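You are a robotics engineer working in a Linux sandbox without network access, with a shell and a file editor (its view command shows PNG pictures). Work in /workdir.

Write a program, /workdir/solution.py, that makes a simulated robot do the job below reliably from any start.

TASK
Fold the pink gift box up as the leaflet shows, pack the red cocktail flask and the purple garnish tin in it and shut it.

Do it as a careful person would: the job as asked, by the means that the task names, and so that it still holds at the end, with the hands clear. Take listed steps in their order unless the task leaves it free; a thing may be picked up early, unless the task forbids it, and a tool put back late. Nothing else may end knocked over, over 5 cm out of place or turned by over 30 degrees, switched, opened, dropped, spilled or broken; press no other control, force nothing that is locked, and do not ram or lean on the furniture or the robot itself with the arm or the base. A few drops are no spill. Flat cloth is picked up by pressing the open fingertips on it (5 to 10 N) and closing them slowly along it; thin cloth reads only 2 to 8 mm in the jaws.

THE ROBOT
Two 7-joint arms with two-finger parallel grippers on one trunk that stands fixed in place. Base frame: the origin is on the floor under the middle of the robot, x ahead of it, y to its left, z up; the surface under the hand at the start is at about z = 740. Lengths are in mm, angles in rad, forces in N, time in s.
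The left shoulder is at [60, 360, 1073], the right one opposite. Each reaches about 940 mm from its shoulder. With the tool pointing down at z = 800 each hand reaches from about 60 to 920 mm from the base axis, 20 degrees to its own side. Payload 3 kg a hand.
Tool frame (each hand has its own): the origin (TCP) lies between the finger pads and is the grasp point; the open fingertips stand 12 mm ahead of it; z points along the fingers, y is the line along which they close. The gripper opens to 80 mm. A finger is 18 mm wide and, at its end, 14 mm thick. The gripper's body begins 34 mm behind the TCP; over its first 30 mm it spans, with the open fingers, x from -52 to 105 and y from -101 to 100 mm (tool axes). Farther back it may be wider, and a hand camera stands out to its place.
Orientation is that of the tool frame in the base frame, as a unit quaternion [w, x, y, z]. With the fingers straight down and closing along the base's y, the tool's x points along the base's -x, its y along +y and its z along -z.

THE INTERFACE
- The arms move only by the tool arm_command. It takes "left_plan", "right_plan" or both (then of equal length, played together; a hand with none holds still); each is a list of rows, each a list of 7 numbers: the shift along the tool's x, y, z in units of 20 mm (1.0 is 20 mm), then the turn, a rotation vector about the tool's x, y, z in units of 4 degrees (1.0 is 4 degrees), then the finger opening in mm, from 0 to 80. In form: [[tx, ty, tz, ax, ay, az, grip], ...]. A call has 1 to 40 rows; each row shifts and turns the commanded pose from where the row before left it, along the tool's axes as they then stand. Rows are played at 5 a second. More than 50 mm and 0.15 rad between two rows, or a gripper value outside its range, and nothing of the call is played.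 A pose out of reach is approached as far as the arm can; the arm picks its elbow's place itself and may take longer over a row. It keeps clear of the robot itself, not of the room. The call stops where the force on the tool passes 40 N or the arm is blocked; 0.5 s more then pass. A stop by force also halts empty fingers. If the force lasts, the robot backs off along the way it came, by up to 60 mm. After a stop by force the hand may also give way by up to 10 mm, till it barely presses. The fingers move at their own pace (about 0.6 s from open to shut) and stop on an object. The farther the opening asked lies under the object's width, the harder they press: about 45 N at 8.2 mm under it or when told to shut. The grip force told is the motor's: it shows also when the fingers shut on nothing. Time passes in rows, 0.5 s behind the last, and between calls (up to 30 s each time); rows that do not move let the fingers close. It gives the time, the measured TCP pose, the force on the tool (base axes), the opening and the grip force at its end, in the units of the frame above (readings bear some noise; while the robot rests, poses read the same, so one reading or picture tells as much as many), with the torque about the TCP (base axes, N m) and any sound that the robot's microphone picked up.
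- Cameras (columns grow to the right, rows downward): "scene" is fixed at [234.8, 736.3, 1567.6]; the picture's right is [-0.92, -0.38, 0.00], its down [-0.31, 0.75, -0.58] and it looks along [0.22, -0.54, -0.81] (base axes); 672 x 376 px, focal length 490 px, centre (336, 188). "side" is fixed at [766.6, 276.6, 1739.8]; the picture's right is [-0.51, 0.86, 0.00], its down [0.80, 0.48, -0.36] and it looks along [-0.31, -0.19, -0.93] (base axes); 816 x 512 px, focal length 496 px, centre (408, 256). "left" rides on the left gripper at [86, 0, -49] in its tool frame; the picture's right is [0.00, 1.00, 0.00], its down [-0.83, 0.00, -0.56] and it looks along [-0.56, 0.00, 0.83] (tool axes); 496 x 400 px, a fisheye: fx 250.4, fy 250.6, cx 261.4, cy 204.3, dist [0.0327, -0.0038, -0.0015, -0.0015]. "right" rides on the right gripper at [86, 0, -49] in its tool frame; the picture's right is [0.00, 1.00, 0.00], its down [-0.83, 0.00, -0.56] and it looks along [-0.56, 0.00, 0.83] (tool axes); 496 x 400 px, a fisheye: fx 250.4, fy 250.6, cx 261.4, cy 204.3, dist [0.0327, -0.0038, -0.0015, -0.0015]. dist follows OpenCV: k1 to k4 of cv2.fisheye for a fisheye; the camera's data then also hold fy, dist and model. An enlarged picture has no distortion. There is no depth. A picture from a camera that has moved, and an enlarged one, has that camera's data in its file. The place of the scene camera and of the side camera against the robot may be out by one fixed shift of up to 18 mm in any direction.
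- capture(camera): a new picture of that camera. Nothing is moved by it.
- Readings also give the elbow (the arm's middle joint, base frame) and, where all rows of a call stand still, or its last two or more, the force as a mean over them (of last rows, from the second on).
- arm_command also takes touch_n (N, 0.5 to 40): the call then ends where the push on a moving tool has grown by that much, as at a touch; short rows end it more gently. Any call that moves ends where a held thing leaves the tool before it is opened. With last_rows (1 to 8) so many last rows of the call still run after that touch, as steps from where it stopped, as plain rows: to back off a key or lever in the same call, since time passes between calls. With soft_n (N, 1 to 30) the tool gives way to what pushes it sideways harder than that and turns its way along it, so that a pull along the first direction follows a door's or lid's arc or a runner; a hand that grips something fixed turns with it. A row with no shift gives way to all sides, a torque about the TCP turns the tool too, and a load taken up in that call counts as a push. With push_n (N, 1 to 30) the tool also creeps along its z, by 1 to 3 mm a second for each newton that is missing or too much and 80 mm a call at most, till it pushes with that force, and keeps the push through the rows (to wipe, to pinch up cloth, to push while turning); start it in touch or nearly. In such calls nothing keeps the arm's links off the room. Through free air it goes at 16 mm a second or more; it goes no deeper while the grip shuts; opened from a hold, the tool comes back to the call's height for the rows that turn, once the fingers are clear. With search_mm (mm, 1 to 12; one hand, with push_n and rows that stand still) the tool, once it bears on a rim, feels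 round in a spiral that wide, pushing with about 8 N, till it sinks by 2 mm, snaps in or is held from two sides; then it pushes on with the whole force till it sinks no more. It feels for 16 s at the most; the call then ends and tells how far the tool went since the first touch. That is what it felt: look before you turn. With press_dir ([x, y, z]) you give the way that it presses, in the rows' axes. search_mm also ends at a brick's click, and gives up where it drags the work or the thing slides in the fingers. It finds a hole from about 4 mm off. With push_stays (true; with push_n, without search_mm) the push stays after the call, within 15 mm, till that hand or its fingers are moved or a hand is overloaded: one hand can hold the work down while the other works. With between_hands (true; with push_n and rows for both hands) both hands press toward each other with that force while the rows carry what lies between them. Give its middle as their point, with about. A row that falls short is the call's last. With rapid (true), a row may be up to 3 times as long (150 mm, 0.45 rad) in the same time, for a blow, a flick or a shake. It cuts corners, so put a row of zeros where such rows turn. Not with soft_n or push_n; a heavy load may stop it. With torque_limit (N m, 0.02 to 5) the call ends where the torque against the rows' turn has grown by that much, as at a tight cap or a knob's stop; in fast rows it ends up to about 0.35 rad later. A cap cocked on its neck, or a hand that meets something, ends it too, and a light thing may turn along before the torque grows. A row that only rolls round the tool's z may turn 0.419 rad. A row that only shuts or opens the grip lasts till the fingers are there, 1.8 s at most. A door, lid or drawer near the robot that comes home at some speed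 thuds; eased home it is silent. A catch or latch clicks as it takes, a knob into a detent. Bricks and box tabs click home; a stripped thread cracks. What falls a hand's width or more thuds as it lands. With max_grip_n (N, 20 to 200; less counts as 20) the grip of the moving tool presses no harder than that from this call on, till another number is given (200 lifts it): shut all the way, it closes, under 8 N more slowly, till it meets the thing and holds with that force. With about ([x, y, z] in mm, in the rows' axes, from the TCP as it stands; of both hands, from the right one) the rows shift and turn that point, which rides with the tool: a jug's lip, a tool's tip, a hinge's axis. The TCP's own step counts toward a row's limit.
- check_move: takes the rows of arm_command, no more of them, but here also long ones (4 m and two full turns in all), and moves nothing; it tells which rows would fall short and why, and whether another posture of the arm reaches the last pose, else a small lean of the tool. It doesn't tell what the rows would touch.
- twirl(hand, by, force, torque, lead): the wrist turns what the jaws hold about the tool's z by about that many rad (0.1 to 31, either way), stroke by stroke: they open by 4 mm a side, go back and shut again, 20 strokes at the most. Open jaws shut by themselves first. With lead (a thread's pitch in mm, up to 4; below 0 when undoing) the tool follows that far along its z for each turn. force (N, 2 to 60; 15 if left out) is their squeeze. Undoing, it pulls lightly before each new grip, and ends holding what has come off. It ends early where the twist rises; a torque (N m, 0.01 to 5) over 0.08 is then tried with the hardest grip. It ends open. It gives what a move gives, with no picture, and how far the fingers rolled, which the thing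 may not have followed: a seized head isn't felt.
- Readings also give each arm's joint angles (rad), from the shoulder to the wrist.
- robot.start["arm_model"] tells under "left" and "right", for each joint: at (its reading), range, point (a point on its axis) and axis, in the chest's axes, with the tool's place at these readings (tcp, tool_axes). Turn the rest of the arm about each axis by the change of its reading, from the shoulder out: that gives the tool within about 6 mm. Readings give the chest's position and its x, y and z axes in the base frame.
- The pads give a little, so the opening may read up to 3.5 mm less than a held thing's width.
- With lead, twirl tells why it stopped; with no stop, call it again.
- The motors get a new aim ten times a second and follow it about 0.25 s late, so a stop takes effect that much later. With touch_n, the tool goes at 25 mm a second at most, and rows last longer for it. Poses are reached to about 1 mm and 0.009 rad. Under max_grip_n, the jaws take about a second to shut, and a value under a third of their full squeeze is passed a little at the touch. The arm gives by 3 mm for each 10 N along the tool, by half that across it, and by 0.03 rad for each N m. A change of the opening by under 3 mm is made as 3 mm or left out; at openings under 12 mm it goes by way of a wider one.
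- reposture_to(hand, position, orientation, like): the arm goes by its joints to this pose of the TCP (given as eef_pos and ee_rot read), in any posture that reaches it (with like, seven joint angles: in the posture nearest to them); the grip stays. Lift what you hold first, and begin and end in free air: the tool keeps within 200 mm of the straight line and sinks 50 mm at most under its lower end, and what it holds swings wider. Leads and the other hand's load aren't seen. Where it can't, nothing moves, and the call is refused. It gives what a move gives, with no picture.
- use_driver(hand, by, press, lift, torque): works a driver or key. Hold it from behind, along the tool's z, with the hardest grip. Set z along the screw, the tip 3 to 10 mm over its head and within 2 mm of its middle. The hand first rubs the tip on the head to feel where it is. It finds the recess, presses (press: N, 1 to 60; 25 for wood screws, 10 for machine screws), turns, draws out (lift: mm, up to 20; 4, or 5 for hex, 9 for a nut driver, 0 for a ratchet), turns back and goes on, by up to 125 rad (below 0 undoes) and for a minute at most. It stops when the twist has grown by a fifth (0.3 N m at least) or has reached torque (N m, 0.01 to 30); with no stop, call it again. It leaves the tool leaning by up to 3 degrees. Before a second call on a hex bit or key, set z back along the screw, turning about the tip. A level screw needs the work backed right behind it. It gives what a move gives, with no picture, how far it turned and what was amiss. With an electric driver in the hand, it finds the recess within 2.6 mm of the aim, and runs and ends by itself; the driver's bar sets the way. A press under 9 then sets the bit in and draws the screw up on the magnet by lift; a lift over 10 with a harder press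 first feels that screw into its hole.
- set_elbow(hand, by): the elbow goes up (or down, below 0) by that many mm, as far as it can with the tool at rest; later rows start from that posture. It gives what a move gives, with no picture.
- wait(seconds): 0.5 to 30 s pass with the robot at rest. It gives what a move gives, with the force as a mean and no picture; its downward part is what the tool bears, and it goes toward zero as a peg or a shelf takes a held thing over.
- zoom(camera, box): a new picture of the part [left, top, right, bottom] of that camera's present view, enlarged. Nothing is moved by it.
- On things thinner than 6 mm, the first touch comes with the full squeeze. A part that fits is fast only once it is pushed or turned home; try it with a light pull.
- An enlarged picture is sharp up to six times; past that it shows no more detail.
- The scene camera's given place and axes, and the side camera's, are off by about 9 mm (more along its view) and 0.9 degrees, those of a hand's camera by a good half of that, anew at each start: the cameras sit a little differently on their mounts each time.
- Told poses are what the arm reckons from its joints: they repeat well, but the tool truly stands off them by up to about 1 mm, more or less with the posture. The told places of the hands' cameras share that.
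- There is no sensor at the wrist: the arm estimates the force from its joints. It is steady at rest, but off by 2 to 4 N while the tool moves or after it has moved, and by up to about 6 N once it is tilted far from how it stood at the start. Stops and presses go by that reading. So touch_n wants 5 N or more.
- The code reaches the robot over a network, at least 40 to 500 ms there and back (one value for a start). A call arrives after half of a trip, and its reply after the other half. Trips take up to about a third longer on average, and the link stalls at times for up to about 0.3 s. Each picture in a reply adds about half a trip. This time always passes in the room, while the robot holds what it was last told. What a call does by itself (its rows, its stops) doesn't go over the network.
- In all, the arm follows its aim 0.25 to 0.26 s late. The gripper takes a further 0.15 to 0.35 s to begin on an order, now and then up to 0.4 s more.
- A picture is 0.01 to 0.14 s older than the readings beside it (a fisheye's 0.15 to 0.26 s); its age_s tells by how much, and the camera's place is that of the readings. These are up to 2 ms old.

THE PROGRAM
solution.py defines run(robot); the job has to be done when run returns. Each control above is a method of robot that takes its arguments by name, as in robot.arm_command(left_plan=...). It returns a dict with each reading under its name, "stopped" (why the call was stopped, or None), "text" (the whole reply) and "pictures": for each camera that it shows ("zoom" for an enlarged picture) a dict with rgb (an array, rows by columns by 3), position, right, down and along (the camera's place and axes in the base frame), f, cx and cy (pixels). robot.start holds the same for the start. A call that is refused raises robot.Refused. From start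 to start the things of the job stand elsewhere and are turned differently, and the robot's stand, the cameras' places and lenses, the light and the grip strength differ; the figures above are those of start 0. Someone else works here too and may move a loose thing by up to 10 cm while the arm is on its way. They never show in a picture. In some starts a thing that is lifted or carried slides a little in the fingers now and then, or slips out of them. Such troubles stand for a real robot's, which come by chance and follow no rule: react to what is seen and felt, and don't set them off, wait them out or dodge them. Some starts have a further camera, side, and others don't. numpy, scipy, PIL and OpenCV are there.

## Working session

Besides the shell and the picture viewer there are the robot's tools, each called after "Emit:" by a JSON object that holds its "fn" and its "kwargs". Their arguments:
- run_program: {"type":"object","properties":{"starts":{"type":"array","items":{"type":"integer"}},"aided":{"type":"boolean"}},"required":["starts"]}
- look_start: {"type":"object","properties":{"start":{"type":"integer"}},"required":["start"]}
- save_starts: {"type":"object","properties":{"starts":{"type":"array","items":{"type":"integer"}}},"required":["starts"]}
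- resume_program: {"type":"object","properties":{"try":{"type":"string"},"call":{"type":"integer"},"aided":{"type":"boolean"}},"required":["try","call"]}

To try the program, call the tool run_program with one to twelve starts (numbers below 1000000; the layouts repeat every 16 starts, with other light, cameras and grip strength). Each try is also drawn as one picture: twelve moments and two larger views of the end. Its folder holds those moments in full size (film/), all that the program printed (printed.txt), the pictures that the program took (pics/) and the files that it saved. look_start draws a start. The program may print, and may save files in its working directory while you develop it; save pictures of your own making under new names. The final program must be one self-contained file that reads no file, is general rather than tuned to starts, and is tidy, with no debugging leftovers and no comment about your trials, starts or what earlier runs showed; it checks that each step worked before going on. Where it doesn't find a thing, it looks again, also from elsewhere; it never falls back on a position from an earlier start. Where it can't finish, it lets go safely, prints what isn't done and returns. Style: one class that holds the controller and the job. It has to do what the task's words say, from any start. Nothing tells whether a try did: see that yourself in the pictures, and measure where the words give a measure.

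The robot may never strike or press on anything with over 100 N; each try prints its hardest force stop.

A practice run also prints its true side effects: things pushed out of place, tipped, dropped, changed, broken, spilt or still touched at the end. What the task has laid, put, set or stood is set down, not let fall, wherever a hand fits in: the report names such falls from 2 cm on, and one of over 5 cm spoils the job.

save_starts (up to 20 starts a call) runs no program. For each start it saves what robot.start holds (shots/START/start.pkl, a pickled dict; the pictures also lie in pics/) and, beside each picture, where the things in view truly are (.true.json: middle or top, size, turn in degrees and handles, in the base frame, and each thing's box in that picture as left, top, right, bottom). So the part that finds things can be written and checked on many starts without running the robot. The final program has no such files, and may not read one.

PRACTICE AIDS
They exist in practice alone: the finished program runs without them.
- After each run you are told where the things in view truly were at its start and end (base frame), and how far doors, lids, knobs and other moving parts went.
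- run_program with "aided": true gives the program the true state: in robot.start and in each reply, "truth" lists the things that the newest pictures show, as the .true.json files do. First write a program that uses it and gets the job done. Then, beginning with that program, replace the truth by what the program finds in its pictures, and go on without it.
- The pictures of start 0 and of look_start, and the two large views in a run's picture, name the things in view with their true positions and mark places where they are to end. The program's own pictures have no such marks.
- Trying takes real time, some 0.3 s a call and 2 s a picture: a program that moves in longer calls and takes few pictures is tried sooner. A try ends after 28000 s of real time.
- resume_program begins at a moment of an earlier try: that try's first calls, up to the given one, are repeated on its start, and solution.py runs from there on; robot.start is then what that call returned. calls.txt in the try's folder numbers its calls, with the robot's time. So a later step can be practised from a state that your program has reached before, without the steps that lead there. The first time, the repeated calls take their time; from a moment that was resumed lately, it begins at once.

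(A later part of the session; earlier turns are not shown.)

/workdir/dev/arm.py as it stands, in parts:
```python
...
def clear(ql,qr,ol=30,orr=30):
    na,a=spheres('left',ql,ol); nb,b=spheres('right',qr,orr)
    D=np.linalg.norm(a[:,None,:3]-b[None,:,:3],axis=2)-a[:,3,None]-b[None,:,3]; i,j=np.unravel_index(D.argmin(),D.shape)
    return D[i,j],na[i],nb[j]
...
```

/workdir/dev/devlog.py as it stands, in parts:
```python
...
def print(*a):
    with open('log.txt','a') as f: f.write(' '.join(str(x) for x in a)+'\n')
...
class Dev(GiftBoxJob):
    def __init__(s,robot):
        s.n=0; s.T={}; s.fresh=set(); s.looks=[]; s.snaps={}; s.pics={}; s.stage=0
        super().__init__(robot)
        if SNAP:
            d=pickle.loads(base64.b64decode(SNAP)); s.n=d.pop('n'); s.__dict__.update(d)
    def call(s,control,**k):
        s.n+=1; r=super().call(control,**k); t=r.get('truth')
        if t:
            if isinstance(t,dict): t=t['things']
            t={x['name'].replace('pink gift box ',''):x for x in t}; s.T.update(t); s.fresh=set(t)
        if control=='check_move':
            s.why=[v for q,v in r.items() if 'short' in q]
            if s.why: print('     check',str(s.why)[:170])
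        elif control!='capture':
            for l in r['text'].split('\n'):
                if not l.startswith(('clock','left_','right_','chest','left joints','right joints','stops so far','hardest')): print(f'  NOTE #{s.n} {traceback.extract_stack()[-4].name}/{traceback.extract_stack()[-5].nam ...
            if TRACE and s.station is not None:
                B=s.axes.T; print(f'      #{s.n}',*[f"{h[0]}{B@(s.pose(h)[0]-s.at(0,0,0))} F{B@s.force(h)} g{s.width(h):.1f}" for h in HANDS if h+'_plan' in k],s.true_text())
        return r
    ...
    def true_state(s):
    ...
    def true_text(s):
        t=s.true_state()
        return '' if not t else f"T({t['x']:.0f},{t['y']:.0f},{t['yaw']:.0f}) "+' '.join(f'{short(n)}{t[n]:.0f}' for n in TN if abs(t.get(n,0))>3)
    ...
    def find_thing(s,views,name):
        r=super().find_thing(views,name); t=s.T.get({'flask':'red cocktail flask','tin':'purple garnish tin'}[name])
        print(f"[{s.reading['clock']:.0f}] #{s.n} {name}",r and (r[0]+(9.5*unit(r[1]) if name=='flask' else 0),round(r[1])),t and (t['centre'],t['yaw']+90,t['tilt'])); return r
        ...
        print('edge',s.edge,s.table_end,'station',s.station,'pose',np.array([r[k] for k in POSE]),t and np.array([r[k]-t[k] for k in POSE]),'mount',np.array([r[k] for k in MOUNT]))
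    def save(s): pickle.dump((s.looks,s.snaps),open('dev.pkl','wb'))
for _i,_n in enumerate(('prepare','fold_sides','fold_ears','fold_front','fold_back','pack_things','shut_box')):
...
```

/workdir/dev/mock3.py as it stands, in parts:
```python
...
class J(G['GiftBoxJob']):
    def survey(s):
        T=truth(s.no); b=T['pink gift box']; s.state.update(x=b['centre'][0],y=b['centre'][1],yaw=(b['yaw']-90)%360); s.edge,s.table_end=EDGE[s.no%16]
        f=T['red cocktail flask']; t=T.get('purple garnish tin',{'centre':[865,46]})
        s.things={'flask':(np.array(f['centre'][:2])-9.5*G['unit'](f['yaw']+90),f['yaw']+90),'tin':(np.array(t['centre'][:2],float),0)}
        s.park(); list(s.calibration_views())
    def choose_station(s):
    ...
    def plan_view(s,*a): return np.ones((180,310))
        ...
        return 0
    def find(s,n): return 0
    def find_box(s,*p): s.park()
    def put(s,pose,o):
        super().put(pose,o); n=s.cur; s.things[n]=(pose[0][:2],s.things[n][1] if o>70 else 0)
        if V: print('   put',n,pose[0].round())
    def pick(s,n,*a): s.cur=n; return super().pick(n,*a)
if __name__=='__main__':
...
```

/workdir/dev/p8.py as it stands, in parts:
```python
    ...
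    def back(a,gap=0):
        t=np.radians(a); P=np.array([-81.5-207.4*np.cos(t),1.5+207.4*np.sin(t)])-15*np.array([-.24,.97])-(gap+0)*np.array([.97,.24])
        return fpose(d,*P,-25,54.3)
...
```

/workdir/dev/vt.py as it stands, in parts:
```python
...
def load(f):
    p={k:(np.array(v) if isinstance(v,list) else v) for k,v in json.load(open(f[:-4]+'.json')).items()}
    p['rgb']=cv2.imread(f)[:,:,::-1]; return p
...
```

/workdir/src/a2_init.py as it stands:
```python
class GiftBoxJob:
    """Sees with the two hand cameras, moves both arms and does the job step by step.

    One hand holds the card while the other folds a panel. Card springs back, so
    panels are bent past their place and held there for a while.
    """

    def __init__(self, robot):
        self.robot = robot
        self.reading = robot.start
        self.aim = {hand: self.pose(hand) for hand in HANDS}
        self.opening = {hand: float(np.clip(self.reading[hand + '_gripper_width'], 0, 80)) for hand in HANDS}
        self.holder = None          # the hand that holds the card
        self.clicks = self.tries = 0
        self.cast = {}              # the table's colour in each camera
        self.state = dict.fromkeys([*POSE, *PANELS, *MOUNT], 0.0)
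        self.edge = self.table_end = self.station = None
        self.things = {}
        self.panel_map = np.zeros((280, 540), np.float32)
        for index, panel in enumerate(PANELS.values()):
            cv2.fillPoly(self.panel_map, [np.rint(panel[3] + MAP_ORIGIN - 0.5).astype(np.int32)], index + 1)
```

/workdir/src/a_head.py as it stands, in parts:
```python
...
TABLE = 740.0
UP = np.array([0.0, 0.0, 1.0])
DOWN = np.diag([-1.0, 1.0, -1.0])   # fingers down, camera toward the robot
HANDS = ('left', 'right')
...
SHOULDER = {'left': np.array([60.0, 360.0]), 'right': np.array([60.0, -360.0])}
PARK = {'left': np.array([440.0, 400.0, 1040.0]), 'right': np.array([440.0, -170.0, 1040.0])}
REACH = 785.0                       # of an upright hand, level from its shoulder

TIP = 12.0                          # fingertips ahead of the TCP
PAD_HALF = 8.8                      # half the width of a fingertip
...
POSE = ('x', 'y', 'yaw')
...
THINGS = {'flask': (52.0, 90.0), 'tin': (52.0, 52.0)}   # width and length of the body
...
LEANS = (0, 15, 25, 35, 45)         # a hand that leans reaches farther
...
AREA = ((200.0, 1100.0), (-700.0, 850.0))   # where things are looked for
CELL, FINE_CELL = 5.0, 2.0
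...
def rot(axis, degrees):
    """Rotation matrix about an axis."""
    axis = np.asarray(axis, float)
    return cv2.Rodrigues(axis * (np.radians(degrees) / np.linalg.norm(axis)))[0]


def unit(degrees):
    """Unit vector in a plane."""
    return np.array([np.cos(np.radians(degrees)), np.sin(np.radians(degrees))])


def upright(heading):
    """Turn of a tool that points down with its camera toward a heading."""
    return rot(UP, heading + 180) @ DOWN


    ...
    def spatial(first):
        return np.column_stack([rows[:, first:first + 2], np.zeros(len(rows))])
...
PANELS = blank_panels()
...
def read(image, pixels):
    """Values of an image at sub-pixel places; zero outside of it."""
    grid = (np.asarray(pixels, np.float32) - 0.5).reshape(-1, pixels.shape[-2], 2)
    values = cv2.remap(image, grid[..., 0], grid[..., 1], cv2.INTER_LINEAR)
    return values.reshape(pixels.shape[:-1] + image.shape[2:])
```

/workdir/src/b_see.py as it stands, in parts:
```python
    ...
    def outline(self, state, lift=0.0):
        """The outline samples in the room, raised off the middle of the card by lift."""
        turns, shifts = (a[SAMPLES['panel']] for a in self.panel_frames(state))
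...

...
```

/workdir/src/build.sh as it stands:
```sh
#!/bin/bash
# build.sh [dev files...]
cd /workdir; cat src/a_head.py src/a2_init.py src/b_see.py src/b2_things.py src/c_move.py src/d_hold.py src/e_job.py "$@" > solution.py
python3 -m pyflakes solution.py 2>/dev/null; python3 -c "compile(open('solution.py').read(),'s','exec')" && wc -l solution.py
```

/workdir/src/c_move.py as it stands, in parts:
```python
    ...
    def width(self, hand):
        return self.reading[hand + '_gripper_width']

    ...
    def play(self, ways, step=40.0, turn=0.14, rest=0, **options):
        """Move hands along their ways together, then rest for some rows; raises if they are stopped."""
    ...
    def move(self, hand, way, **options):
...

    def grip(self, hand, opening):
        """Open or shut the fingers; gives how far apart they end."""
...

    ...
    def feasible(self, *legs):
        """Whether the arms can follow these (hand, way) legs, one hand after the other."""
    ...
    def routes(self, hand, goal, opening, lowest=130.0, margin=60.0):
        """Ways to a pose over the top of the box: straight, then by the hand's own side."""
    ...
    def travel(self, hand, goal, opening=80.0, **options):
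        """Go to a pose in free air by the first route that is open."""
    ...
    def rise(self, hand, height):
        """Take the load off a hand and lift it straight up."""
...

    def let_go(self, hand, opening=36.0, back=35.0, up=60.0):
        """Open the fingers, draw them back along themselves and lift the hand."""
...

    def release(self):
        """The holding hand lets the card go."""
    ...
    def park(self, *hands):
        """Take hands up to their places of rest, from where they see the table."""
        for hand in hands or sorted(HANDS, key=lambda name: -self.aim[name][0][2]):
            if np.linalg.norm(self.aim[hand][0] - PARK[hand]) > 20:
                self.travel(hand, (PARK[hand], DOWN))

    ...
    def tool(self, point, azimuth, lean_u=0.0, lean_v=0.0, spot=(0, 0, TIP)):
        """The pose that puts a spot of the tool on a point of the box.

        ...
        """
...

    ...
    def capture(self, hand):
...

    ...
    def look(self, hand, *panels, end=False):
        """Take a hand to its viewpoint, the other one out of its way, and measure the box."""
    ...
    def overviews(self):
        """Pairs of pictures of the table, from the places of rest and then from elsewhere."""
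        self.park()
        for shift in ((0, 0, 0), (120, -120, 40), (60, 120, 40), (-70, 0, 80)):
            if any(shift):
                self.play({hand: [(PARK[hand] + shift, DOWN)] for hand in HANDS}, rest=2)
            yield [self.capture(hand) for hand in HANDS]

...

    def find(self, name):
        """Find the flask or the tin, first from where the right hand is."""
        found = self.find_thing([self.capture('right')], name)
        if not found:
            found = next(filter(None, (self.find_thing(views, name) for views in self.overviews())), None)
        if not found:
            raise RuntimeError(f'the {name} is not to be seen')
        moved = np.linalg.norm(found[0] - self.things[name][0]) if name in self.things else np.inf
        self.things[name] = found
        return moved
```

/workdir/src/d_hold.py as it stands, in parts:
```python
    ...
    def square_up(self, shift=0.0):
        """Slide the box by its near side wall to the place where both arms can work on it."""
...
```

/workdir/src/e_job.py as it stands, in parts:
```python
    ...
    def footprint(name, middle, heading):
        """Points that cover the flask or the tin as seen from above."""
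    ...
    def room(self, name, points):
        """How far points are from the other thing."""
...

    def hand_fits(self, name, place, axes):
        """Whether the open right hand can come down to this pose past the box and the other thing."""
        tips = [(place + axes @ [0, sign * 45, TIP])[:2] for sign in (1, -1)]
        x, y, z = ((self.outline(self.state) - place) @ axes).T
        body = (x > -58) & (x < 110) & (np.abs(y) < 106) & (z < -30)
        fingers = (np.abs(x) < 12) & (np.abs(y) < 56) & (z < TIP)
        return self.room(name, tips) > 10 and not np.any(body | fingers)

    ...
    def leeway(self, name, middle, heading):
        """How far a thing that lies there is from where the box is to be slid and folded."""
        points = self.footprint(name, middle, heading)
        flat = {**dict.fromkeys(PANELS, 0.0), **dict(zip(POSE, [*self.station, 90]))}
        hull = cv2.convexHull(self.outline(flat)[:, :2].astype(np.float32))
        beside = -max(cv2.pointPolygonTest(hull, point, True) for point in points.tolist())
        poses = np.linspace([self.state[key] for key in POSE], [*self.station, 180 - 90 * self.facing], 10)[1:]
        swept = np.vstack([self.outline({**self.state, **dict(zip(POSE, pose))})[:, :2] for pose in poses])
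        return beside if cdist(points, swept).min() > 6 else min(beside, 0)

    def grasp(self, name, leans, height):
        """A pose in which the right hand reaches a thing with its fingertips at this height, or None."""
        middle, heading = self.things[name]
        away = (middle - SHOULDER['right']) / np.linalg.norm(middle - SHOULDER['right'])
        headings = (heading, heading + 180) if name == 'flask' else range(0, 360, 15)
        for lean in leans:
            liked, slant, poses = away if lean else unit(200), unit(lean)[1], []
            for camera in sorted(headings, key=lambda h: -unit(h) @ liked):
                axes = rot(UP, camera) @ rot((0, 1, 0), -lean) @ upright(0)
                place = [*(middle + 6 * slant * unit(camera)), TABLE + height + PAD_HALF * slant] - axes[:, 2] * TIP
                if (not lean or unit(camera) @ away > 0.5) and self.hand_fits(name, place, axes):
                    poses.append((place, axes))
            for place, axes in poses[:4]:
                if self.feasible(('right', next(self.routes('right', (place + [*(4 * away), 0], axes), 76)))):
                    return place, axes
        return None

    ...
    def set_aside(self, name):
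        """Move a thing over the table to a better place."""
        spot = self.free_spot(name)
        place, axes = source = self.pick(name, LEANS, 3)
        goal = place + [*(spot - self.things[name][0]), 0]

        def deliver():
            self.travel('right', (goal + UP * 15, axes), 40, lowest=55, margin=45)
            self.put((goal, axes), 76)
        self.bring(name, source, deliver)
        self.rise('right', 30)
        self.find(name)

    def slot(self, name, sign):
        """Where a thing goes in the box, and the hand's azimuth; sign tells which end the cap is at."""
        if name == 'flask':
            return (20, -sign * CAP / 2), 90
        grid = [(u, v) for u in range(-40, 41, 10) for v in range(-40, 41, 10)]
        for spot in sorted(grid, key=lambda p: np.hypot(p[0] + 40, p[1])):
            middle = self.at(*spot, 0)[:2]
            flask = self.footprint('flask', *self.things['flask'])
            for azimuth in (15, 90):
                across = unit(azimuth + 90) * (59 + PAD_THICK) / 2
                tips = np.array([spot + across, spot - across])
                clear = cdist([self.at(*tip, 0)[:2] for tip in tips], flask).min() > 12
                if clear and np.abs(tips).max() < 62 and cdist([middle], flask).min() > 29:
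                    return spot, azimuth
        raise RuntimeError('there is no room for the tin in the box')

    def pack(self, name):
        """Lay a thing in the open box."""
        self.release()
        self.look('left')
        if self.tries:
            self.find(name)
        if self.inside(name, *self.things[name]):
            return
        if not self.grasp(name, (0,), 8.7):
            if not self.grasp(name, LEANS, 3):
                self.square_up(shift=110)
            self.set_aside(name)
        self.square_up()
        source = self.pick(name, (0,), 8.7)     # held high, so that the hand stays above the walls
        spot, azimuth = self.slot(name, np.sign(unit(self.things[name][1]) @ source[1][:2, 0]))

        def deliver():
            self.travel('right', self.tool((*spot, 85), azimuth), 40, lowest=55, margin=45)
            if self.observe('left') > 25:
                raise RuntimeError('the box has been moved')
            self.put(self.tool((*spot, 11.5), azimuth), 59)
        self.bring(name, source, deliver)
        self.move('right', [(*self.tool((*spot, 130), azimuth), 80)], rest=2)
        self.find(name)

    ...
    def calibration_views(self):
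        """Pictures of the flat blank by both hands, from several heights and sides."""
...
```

View /tmp/lay.png

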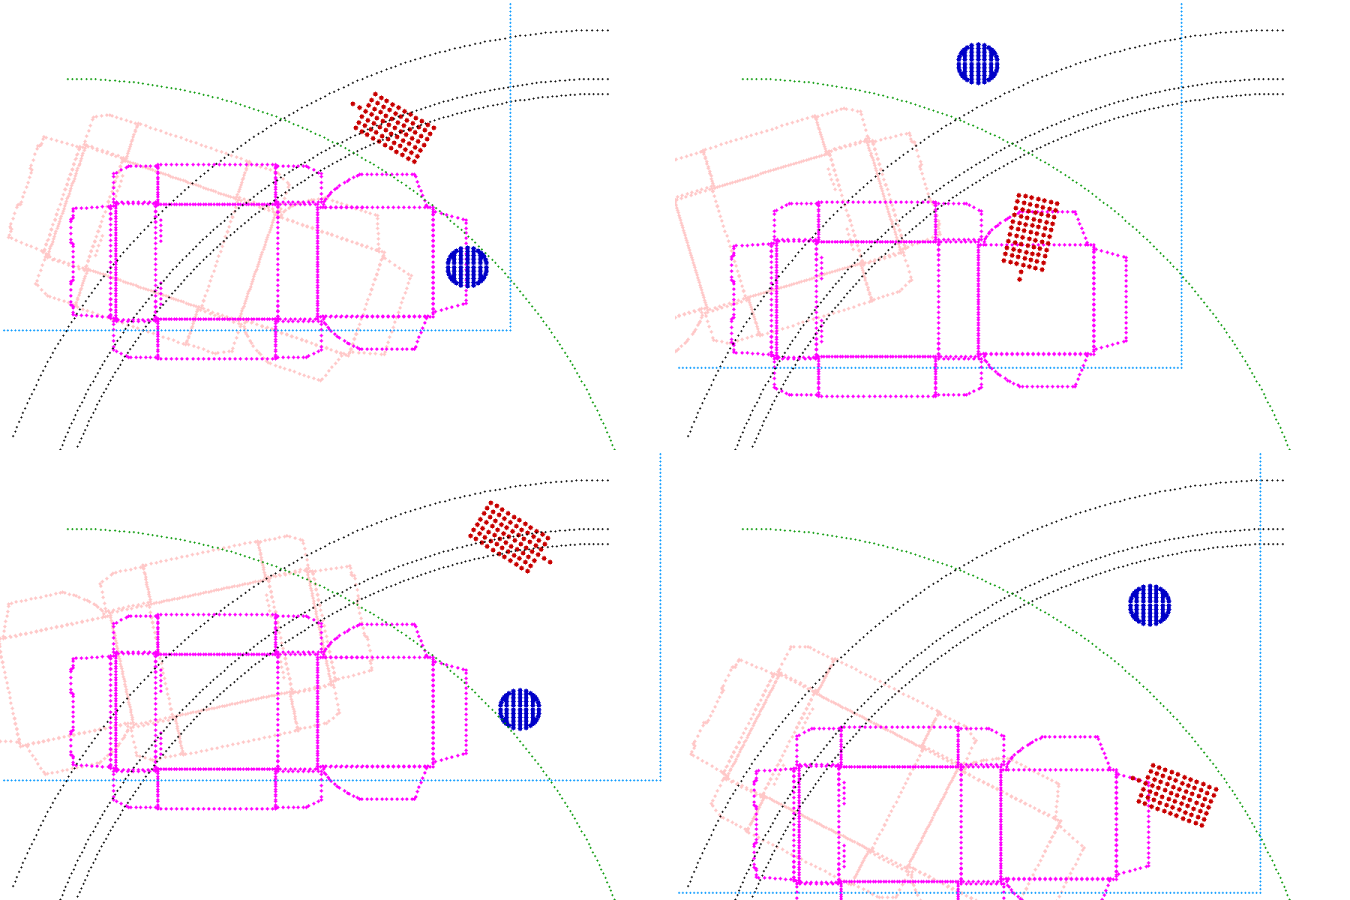

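```bash
cd /workdir && python3 - <<'E'
p='src/e_job.py'; s=open(p).read()
old=s[s.index("    def grasp(self"):s.index("    def slot(self")]
new='''    def grasp(self, hand, name, leans, height):
        """A pose in which a hand reaches a thing with its fingertips at this height, or None."""
        middle, heading = self.things[name]
        away = (middle - SHOULDER[hand]) / np.linalg.norm(middle - SHOULDER[hand])
        headings = (heading, heading + 180) if name == 'flask' else range(0, 360, 15)
        for lean in leans:
            liked, slant, poses = away if lean else unit(200), unit(lean)[1], []
            for camera in sorted(headings, key=lambda h: -unit(h) @ liked):
                axes = rot(UP, camera) @ rot((0, 1, 0), -lean) @ upright(0)
                place = [*(middle + 6 * slant * unit(camera)), TABLE + height + PAD_HALF * slant] - axes[:, 2] * TIP
                if (not lean or unit(camera) @ away > 0.5) and self.hand_fits(name, place, axes):
                    poses.append((place, axes))
            for place, axes in poses[:4]:
                if self.feasible((hand, next(self.routes(hand, (place + [*(4 * away), 0], axes), 76)))):
                    return place, axes
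        return None

    def pick(self, hand, name, leans, height):
        """Take a thing up off the table, looking again on the way down; gives the pose it was taken in."""
        for _ in range(4):
            pose = self.grasp(hand, name, leans, height)
            if pose is None:
                raise RuntimeError(f'the {name} is out of reach')
            self.travel(hand, (pose[0] + UP * 100, pose[1]), 76)
            if self.find(name, hand) > 12:
                continue
            place, axes = self.grasp(hand, name, leans, height) or pose
            if Rotation.from_matrix(axes.T @ pose[1]).magnitude() > 0.6:
                continue
            self.move(hand, [(place + UP * 100, axes), (place + UP * 30, axes)], step=25, rest=1)
            self.move(hand, [(place, axes)], step=5, touch_n=12)
            if abs(self.grip(hand, 40) - THINGS[name][0]) > 5:
                self.let_go(hand, 76)
                raise RuntimeError(f'the fingers missed the {name}')
            self.move(hand, [(place + UP * 15, axes)], step=8)
            return place, axes
        raise RuntimeError(f'the {name} does not stay in one place')

    def put(self, hand, pose, opening):
        """Lower the held thing until it stands, and let it go."""
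        place, axes = pose
        self.move(hand, [(np.array([*place[:2], self.aim[hand][0][2]]), axes)])
        try:
            self.move(hand, [(place + UP * 4, axes)], step=5, touch_n=10)
        except RuntimeError:
            if self.aim[hand][0][2] > place[2] + 12:
                raise
        else:
            self.move(hand, [(place - UP * 0.5, axes)], step=1.5, rest=1)
        self.grip(hand, opening)
        self.rise(hand, 70)

    def lay_down(self, hand, place, axes):
        """Carry the held thing, low over the table, to a pose and leave it there."""
        self.travel(hand, (place + UP * 15, axes), 40, lowest=55, margin=45)
        self.put(hand, (place, axes), 76)

    def bring(self, hand, name, source, deliver):
        """Deliver the held thing; if that fails with the thing still in hand, put it back."""
        try:
            deliver()
        except RuntimeError:
            if self.opening[hand] < THINGS[name][0] and self.width(hand) > 44:
                self.lay_down(hand, *source)
            raise

    def free_spot(self, hand, name):
        """The nearest place on the bare table where a thing is out of the way and in easy reach."""
        middle, heading = self.things[name]
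        wood = np.max([self.plan_view(view, 'wood') for view in next(self.overviews())], 0)
        bare = cv2.erode((wood > 0.5).astype(np.uint8), np.ones((5, 5), np.uint8))
        own, corner = self.footprint(name, middle, heading), np.array([self.edge, self.table_end])
        reach = max(REACH, np.linalg.norm(middle - SHOULDER[hand]))
        spots = [np.array([x, y]) for x in np.arange(corner[0], 900, 10) for y in np.arange(corner[1], 200, 10)]
        for spare in (8, 0):
            for spot in sorted(spots, key=lambda p: np.linalg.norm(p - middle)):
                points = own + spot - middle
                if (np.linalg.norm(spot - SHOULDER['right']) < REACH - 2 * spare
                        and np.linalg.norm(spot - SHOULDER[hand]) < reach and np.all(points > corner + 12 + spare)):
                    rows, columns = ((points - np.array(AREA)[:, 0]) / CELL).round().astype(int).T
                    vacant = (bare[rows, columns] > 0) | (cdist(points, own).min(1) < 35)
                    if (vacant.all() and self.room(name, points) > 20 + spare
                            and self.leeway(name, spot, heading) > 30 + spare):
                        return spot
        raise RuntimeError(f'there is no room for the {name}')

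    def mover(self, name):
        """The hand that can get at a thing, if either can."""
        self.park()
        return next((hand for hand in HANDS[::-1] if self.grasp(hand, name, LEANS, 3)), None)

    def set_aside(self, name):
        """Move a thing over the table to a better place."""
        hand = self.mover(name)
        if hand is None:
            raise RuntimeError(f'the {name} is out of reach')
        spot = self.free_spot(hand, name)
        place, axes = source = self.pick(hand, name, LEANS, 3)
        goal = place + [*(spot - self.things[name][0]), 0]
        self.bring(hand, name, source, lambda: self.lay_down(hand, goal, axes))
        self.rise(hand, 30)
        self.find(name, hand)
        self.park('left')

'''
s=s.replace(old,new)
old=s[s.index("        if not self.grasp(name, (0,), 8.7):"):s.index("        spot, azimuth = self.slot(")]
new='''        if not self.grasp('right', name, (0,), 8.7):
            if not self.mover(name):
                self.square_up(shift=110)
            self.set_aside(name)
        self.square_up()
        self.park_or_look
        source = self.pick('right', name, (0,), 8.7)     # held high, so that the hand stays above the walls
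'''.replace("        self.park_or_look\n","        self.look('left')\n")
s=s.replace(old,new)
s=s.replace("self.put(self.tool((*spot, 11.5), azimuth), 59)","self.put('right', self.tool((*spot, 11.5), azimuth), 59)")
s=s.replace("""        self.bring(name, source, deliver)
        self.move('right', [(*self""","""        self.bring('right', name, source, deliver)
        self.move('right', [(*self""")
s=s.replace("""        self.release()
        self.look('left')
        if self.tries:""","""        self.release()
        if self.tries:""")
s=s.replace("Whether the open right hand can","Whether an open hand can")
open(p,'w').write(s)
p='src/c_move.py'; s=open(p).read()
s=s.replace('''    def find(self, name):
        """Find the flask or the tin, first from where the right hand is."""
        found = self.find_thing([self.capture('right')], name)''','''    def find(self, name, hand='right'):
        """Find the flask or the tin, first from where a hand is."""
        found = self.find_thing([self.capture(hand)], name)''')
s=s.replace('''        """Pairs of pictures of the table, from the places of rest and then from elsewhere."""
        self.park()
        for shift in ((0, 0, 0), (120, -120, 40), (60, 120, 40), (-70, 0, 80)):
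            if any(shift):
                self.play({hand: [(PARK[hand] + shift, DOWN)] for hand in HANDS}, rest=2)
''','''        """Pairs of pictures of the table from above, each from other places."""
        self.park()
        for shift in ((0, 0, 0), (120, -120, 40), (60, 120, 40), (-70, 0, 80)):
            self.play({hand: [(LOOKOUT[hand] + shift, DOWN)] for hand in HANDS}, rest=2)
''')
s=s.replace('"""Take hands up to their places of rest, from where they see the table."""','"""Take hands up to their places of rest."""')
open(p,'w').write(s)
p='src/a_head.py'; s=open(p).read()
s=s.replace("PARK = {'left': np.array([440.0, 400.0, 1040.0]), 'right': np.array([440.0, -170.0, 1040.0])}\n",
"PARK = {'left': np.array([450.0, 500.0, 1040.0]), 'right': np.array([440.0, -170.0, 1040.0])}\nLOOKOUT = {'left': np.array([440.0, 400.0, 1040.0]), 'right': PARK['right']}\n")
open(p,'w').write(s)
p='dev/mock3.py'; s=open(p).read()
s=s.replace("def find(s,n): return 0","def find(s,n,h=0): return 0").replace("def put(s,pose,o):\n        super().put(pose,o)","def put(s,h,pose,o):\n        super().put(h,pose,o)").replace("def pick(s,n,*a): s.cur=n; return super().pick(n,*a)","def pick(s,h,n,*a): s.cur=n; return super().pick(h,n,*a)")
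s=s.replace("s.park(); list(s.calibration_views())","next(s.overviews()); list(s.calibration_views())")
open(p,'w').write(s)
E
src/build.sh && (python3 dev/mock3.py 0 1 2 3 4 5 6 7 & python3 dev/mock3.py 8 9 10 11 12 13 14 15 > /tmp/o2; wait; cat /tmp/o2) | awk '/^  [a-z]/{ if ($2<0 || /short [1-9]/ || /lim 0.0 [lr][1-6]/) print; next} !/folded, packed/{print}'
```

```text
1479 solution.py
START 0 {'flask': 65, 'tin': -94} calls 442 time 761 [451.  150.3] reposture (24, 4)
  fold_ear                                       -3 motor-l6       sw[-10, 12] short 2 lim 0.0 l4
START 1 {'flask': -80, 'tin': 117} calls 437 time 756 [501.  165.3] reposture (20, 4)
  fold_ear                                       -1 motor-l6       sw[-9, 11] short 0 lim 0.13 l4
START 2 {'flask': 34, 'tin': -55} calls 433 time 749 [501.  165.3] reposture (16, 4)
  fold_ear                                       -4 motor-l6       sw[-13, 11] short 0 lim 0.13 l4
START 3 {'flask': -95, 'tin': 161} calls 570 time 857 [551.  180.3] reposture (23, 4)
START 4 {'flask': 115, 'tin': 154} calls 408 time 726 [601.   160.99] reposture (15, 3)
START 5 {'flask': 129, 'tin': 155} calls 409 time 728 [551.  180.3] reposture (16, 4)
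  fold_ear                                       -2 motor-l6       sw[-11, 9] short 0 lim 0.27 l4
START 6 {'flask': -29, 'tin': -40} calls 463 time 793 [501.  165.3] reposture (22, 4)
  fold_ear                                       -1 motor-l6       sw[-9, 11] short 0 lim 0.13 l4
pack the flask: the flask is out of reach
pack the flask: the flask is out of reach
pack the flask: the flask is out of reach
pack the flask: the flask is out of reach
Stopped: could not pack the flask. Not done: packing, shutting the box.
START 7 {'flask': 17, 'tin': -24} calls 608 time 947 [601.   160.99] reposture (14, 2)
START 8 {'flask': -34, 'tin': 227} calls 487 time 805 [501.  165.3] reposture (22, 4)
  fold_ear                                       -3 motor-l6       sw[-11, 12] short 0 lim 0.13 l4
START 9 {'flask': 82, 'tin': 117} calls 411 time 731 [551.  180.3] reposture (18, 4)
  fold_ear                                       -3 motor-l6       sw[-11, 8] short 0 lim 0.27 l4
START 10 {'flask': 54, 'tin': 200} calls 414 time 733 [551.  180.3] reposture (21, 4)
START 11 {'flask': 146, 'tin': 148} calls 412 time 731 [501.  165.3] reposture (19, 4)
  fold_ear                                       -1 motor-l6       sw[-9, 12] short 0 lim 0.13 l4
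START 12 {'flask': 237, 'tin': 59} calls 416 time 740 [451.  150.3] reposture (23, 4)
  fold_ear                                       -3 motor-l6       sw[-11, 12] short 1 lim 0.0 l4
START 13 {'flask': -13, 'tin': 163} calls 444 time 772 [451.  150.3] reposture (27, 4)
  fold_ear                                       -2 motor-l6       sw[-9, 12] short 1 lim 0.0 l4
START 14 {'flask': 132, 'tin': 288} calls 413 time 736 [551.  180.3] reposture (20, 4)
START 15 {'flask': 140, 'tin': 46} calls 433 time 773 [601.   160.99] reposture (15, 3)
```

```bash
cd /workdir && python3 dev/mock3.py -v 7 | head -20;  python3 dev/mock3.py -v 8 | grep put; python3 dev/mock3.py -v 3 | grep put
```

```text
   put tin [ 740. -180.  755.]
   put flask [790. -90. 755.]
   put flask [790. -90. 755.]
pack the flask: the flask is out of reach
   put flask [790. -90. 755.]
pack the flask: the flask is out of reach
   put flask [790. -90. 755.]
pack the flask: the flask is out of reach
   put flask [790. -90. 755.]
pack the flask: the flask is out of reach
Stopped: could not pack the flask. Not done: packing, shutting the box.
START 7 {'flask': 17, 'tin': -24} calls 608 time 947 [601.   160.99] reposture [2, 0, 1, 1, 1, 1, 1, 2, 1, 0, 1, 1, 1, 1]
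  overviews                                     999                swNone short 0 lim 0.4 l4
  calibration_views                              83 hand-hand      sw[6, -2] short 0 lim 0.13 r7
  make_room/park/travel/straighten              108 motor-l6       sw[1, -2] short 0 lim 0.26 r7
  raise_near_side/fold                           14 hand-hand      sw[-4, 9] short 0 lim 0.05 r7
  raise_far_side/fold                             9 motor-l6       sw[-4, 12] short 0 lim 0.05 r7
  set_sides/fold                                  9 motor-l6       sw[-4, 12] short 0 lim 0.45 r2
  fold_ear                                        4 motor-l7       sw[-8, 7] short 0 lim 0.44 l4
  raise_front                                     2 hand-hand      sw[-6, 5] short 0 lim 0.59 l4
   put flask [ 720. -200.  755.]
   put flask [492. 185. 764.]
   put tin [ 808. -200.  757.]
   put tin [501. 125. 764.]
   put flask [770. -75. 755.]
   put flask [558. 200. 764.]
   put tin [738.  -4. 758.]
   put tin [548. 140. 764.]
```

```bash
cd /workdir && python3 - <<'E'
p='src/e_job.py'; s=open(p).read()
s=s.replace('''        body = (x > -58) & (x < 110) & (np.abs(y) < 106) & (z < -30)
        fingers = (np.abs(x) < 12) & (np.abs(y) < 56) & (z < TIP)
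        return self.room(name, tips) > 10 and not np.any(body | fingers)''','''        body = (np.abs(x) < 40) & (np.abs(y) < 106) & (z < -30)
        camera = (x > -58) & (x < 110) & (np.abs(y) < 45) & (z < -30)
        fingers = (np.abs(x) < 12) & (np.abs(y) < 56) & (z < TIP)
        return self.room(name, tips) > 10 and not np.any(body | camera | fingers)''')
s=s.replace('''        """How far a thing that lies there is from where the box is to be slid and folded."""
        points = self.footprint(name, middle, heading)
        flat = {**dict.fromkeys(PANELS, 0.0), **dict(zip(POSE, [*self.station, 90]))}
        hull = cv2.convexHull(self.outline(flat)[:, :2].astype(np.float32))
        beside = -max(cv2.pointPolygonTest(hull, point, True) for point in points.tolist())
''','''        """How far a thing that lies there is from where the box is to be slid and folded."""
        points = self.footprint(name, middle, heading)
        placed = {**self.state, **dict(zip(POSE, [*self.station, 90]))}
        hull = cv2.convexHull(self.outline({**placed, **dict.fromkeys(PANELS, 0.0)})[:, :2].astype(np.float32))
        beside = -max(cv2.pointPolygonTest(hull, point, True) for point in points.tolist())
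        for x, y, z in self.outline(placed):
            if z > TABLE + 60:      # the hand has to get past the raised lid
                beside = min(beside, np.linalg.norm(middle - [x, y]) - 84)
''')
open(p,'w').write(s)
E
src/build.sh && (python3 dev/mock3.py  3 7 & python3 dev/mock3.py 8 15 > /tmp/o2; wait; cat /tmp/o2) | awk '/^  [a-z]/{ if ($2<0 || /short [1-9]/ || /lim 0.0 [lr][1-6]/) print; next} !/folded, packed/{print}'
```

```text
1483 solution.py
START 3 {'flask': -95, 'tin': 161} calls 570 time 857 [551.  180.3] reposture (23, 4)
START 7 {'flask': 17, 'tin': -24} calls 454 time 775 [601.   160.99] reposture (13, 2)
START 8 {'flask': -34, 'tin': 227} calls 487 time 805 [501.  165.3] reposture (22, 4)
  fold_ear                                       -3 motor-l6       sw[-11, 12] short 0 lim 0.13 l4
START 15 {'flask': 140, 'tin': 46} calls 433 time 773 [601.   160.99] reposture (15, 3)
```

```bash
cd /workdir && python3 - <<'E'
p='src/e_job.py'; s=open(p).read()
s=s.replace('''        for x, y, z in self.outline(placed):
            if z > TABLE + 60:      # the hand has to get past the raised lid
                beside = min(beside, np.linalg.norm(middle - [x, y]) - 84)
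''','''        lid = self.outline(placed)
        beside = cdist([middle], lid[lid[:, 2] > TABLE + 60, :2]).min(initial=beside + 84) - 84   # the hand needs room
''')
open(p,'w').write(s)
p='dev/devlog.py'; s=open(p).read()
s=s.replace("s.pics={}; s.stage=0","s.pics={}; s.stage=0; s.rec=[]")
s=s.replace("""        elif control!='capture':
""","""        elif control!='capture':
            s.rec.append(dict(n=s.n,control=control,who='/'.join(f.name for f in traceback.extract_stack() if f.name not in ('call','play','move','<lambda>','step','fold_step','run','_f','<module>'))[-60:],hands=[h for h in HANDS if h+'_plan' in k or k.get('hand')==h],r={q:v for q,v in r.items() if q not in ('pictures','truth','text')},aim=dict(s.aim),state=dict(s.state),truth=s.true_state(),ttext=s.true_text(),things={q:s.T[q] for q in s.fresh if 'flask' in q or 'tin' in q}))
""")
s=s.replace("pickle.dump((s.looks,s.snaps),open('dev.pkl','wb'))","pickle.dump((s.looks,s.snaps,s.rec),open('dev.pkl','wb'))")
open(p,'w').write(s)
E
cat > dev/trace.py <<'E'
# trace.py run first last : per-call poses (box frame), forces, truth
import sys,pickle,numpy as np,glob
sys.path.insert(0,'/workdir/dev')
from scipy.spatial.transform import Rotation as Rot
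np.set_printoptions(precision=1,suppress=True,linewidth=220)
d=glob.glob(f'/workdir/runs/{sys.argv[1]}*')[0]; rec=pickle.load(open(d+'/dev.pkl','rb'))[2]; a,b=int(sys.argv[2]),int(sys.argv[3]); last=''
for x in rec:
    if a<=x['n']<=b:
        st=x['state']; r=x['r']; yaw=st['yaw']+(180 if np.sin(np.radians(st['yaw']))<0 else 0); B=Rot.from_euler('z',yaw,degrees=True).as_matrix().T; c=np.array([st['x'],st['y'],740])
        o=f"#{x['n']} {r['clock']:.0f} {'/'.join(x['who'].split('/')[-2:])}"
        for h in (('left','right') if '-b' in sys.argv else x['hands']):
            q=r[h+'_ee_rot']; M=Rot.from_quat([*q[1:],q[0]]).as_matrix(); p=np.array(r[h+'_eef_pos']); F=np.array(r.get(h+'_mean force',r[h+'_ft_force']))
            o+=f" {h[0]}{B@(p+12*M[:,2]-c)} F{(B@F).round().astype(int)} g{r[h+'_gripper_width']:.1f}"
            e=B@(p-x['aim'][h][0])
            if np.linalg.norm(e)>2: o+=f' d{e}'
        if '-c' in sys.argv:
            from arm import clear
            k=clear(r['left_joint angles'],r['right_joint angles'],r['left_gripper_width'],r['right_gripper_width']); o+=f' c{k[0]:.0f} {k[1]}-{k[2]}'
        t=x['ttext']; tt=[w for w in t.split() if w not in last.split()]; last=t
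        print(o,' '.join(tt),r['stopped'] or '')
E
src/build.sh dev/devlog.py
```

```text
1566 solution.py
```

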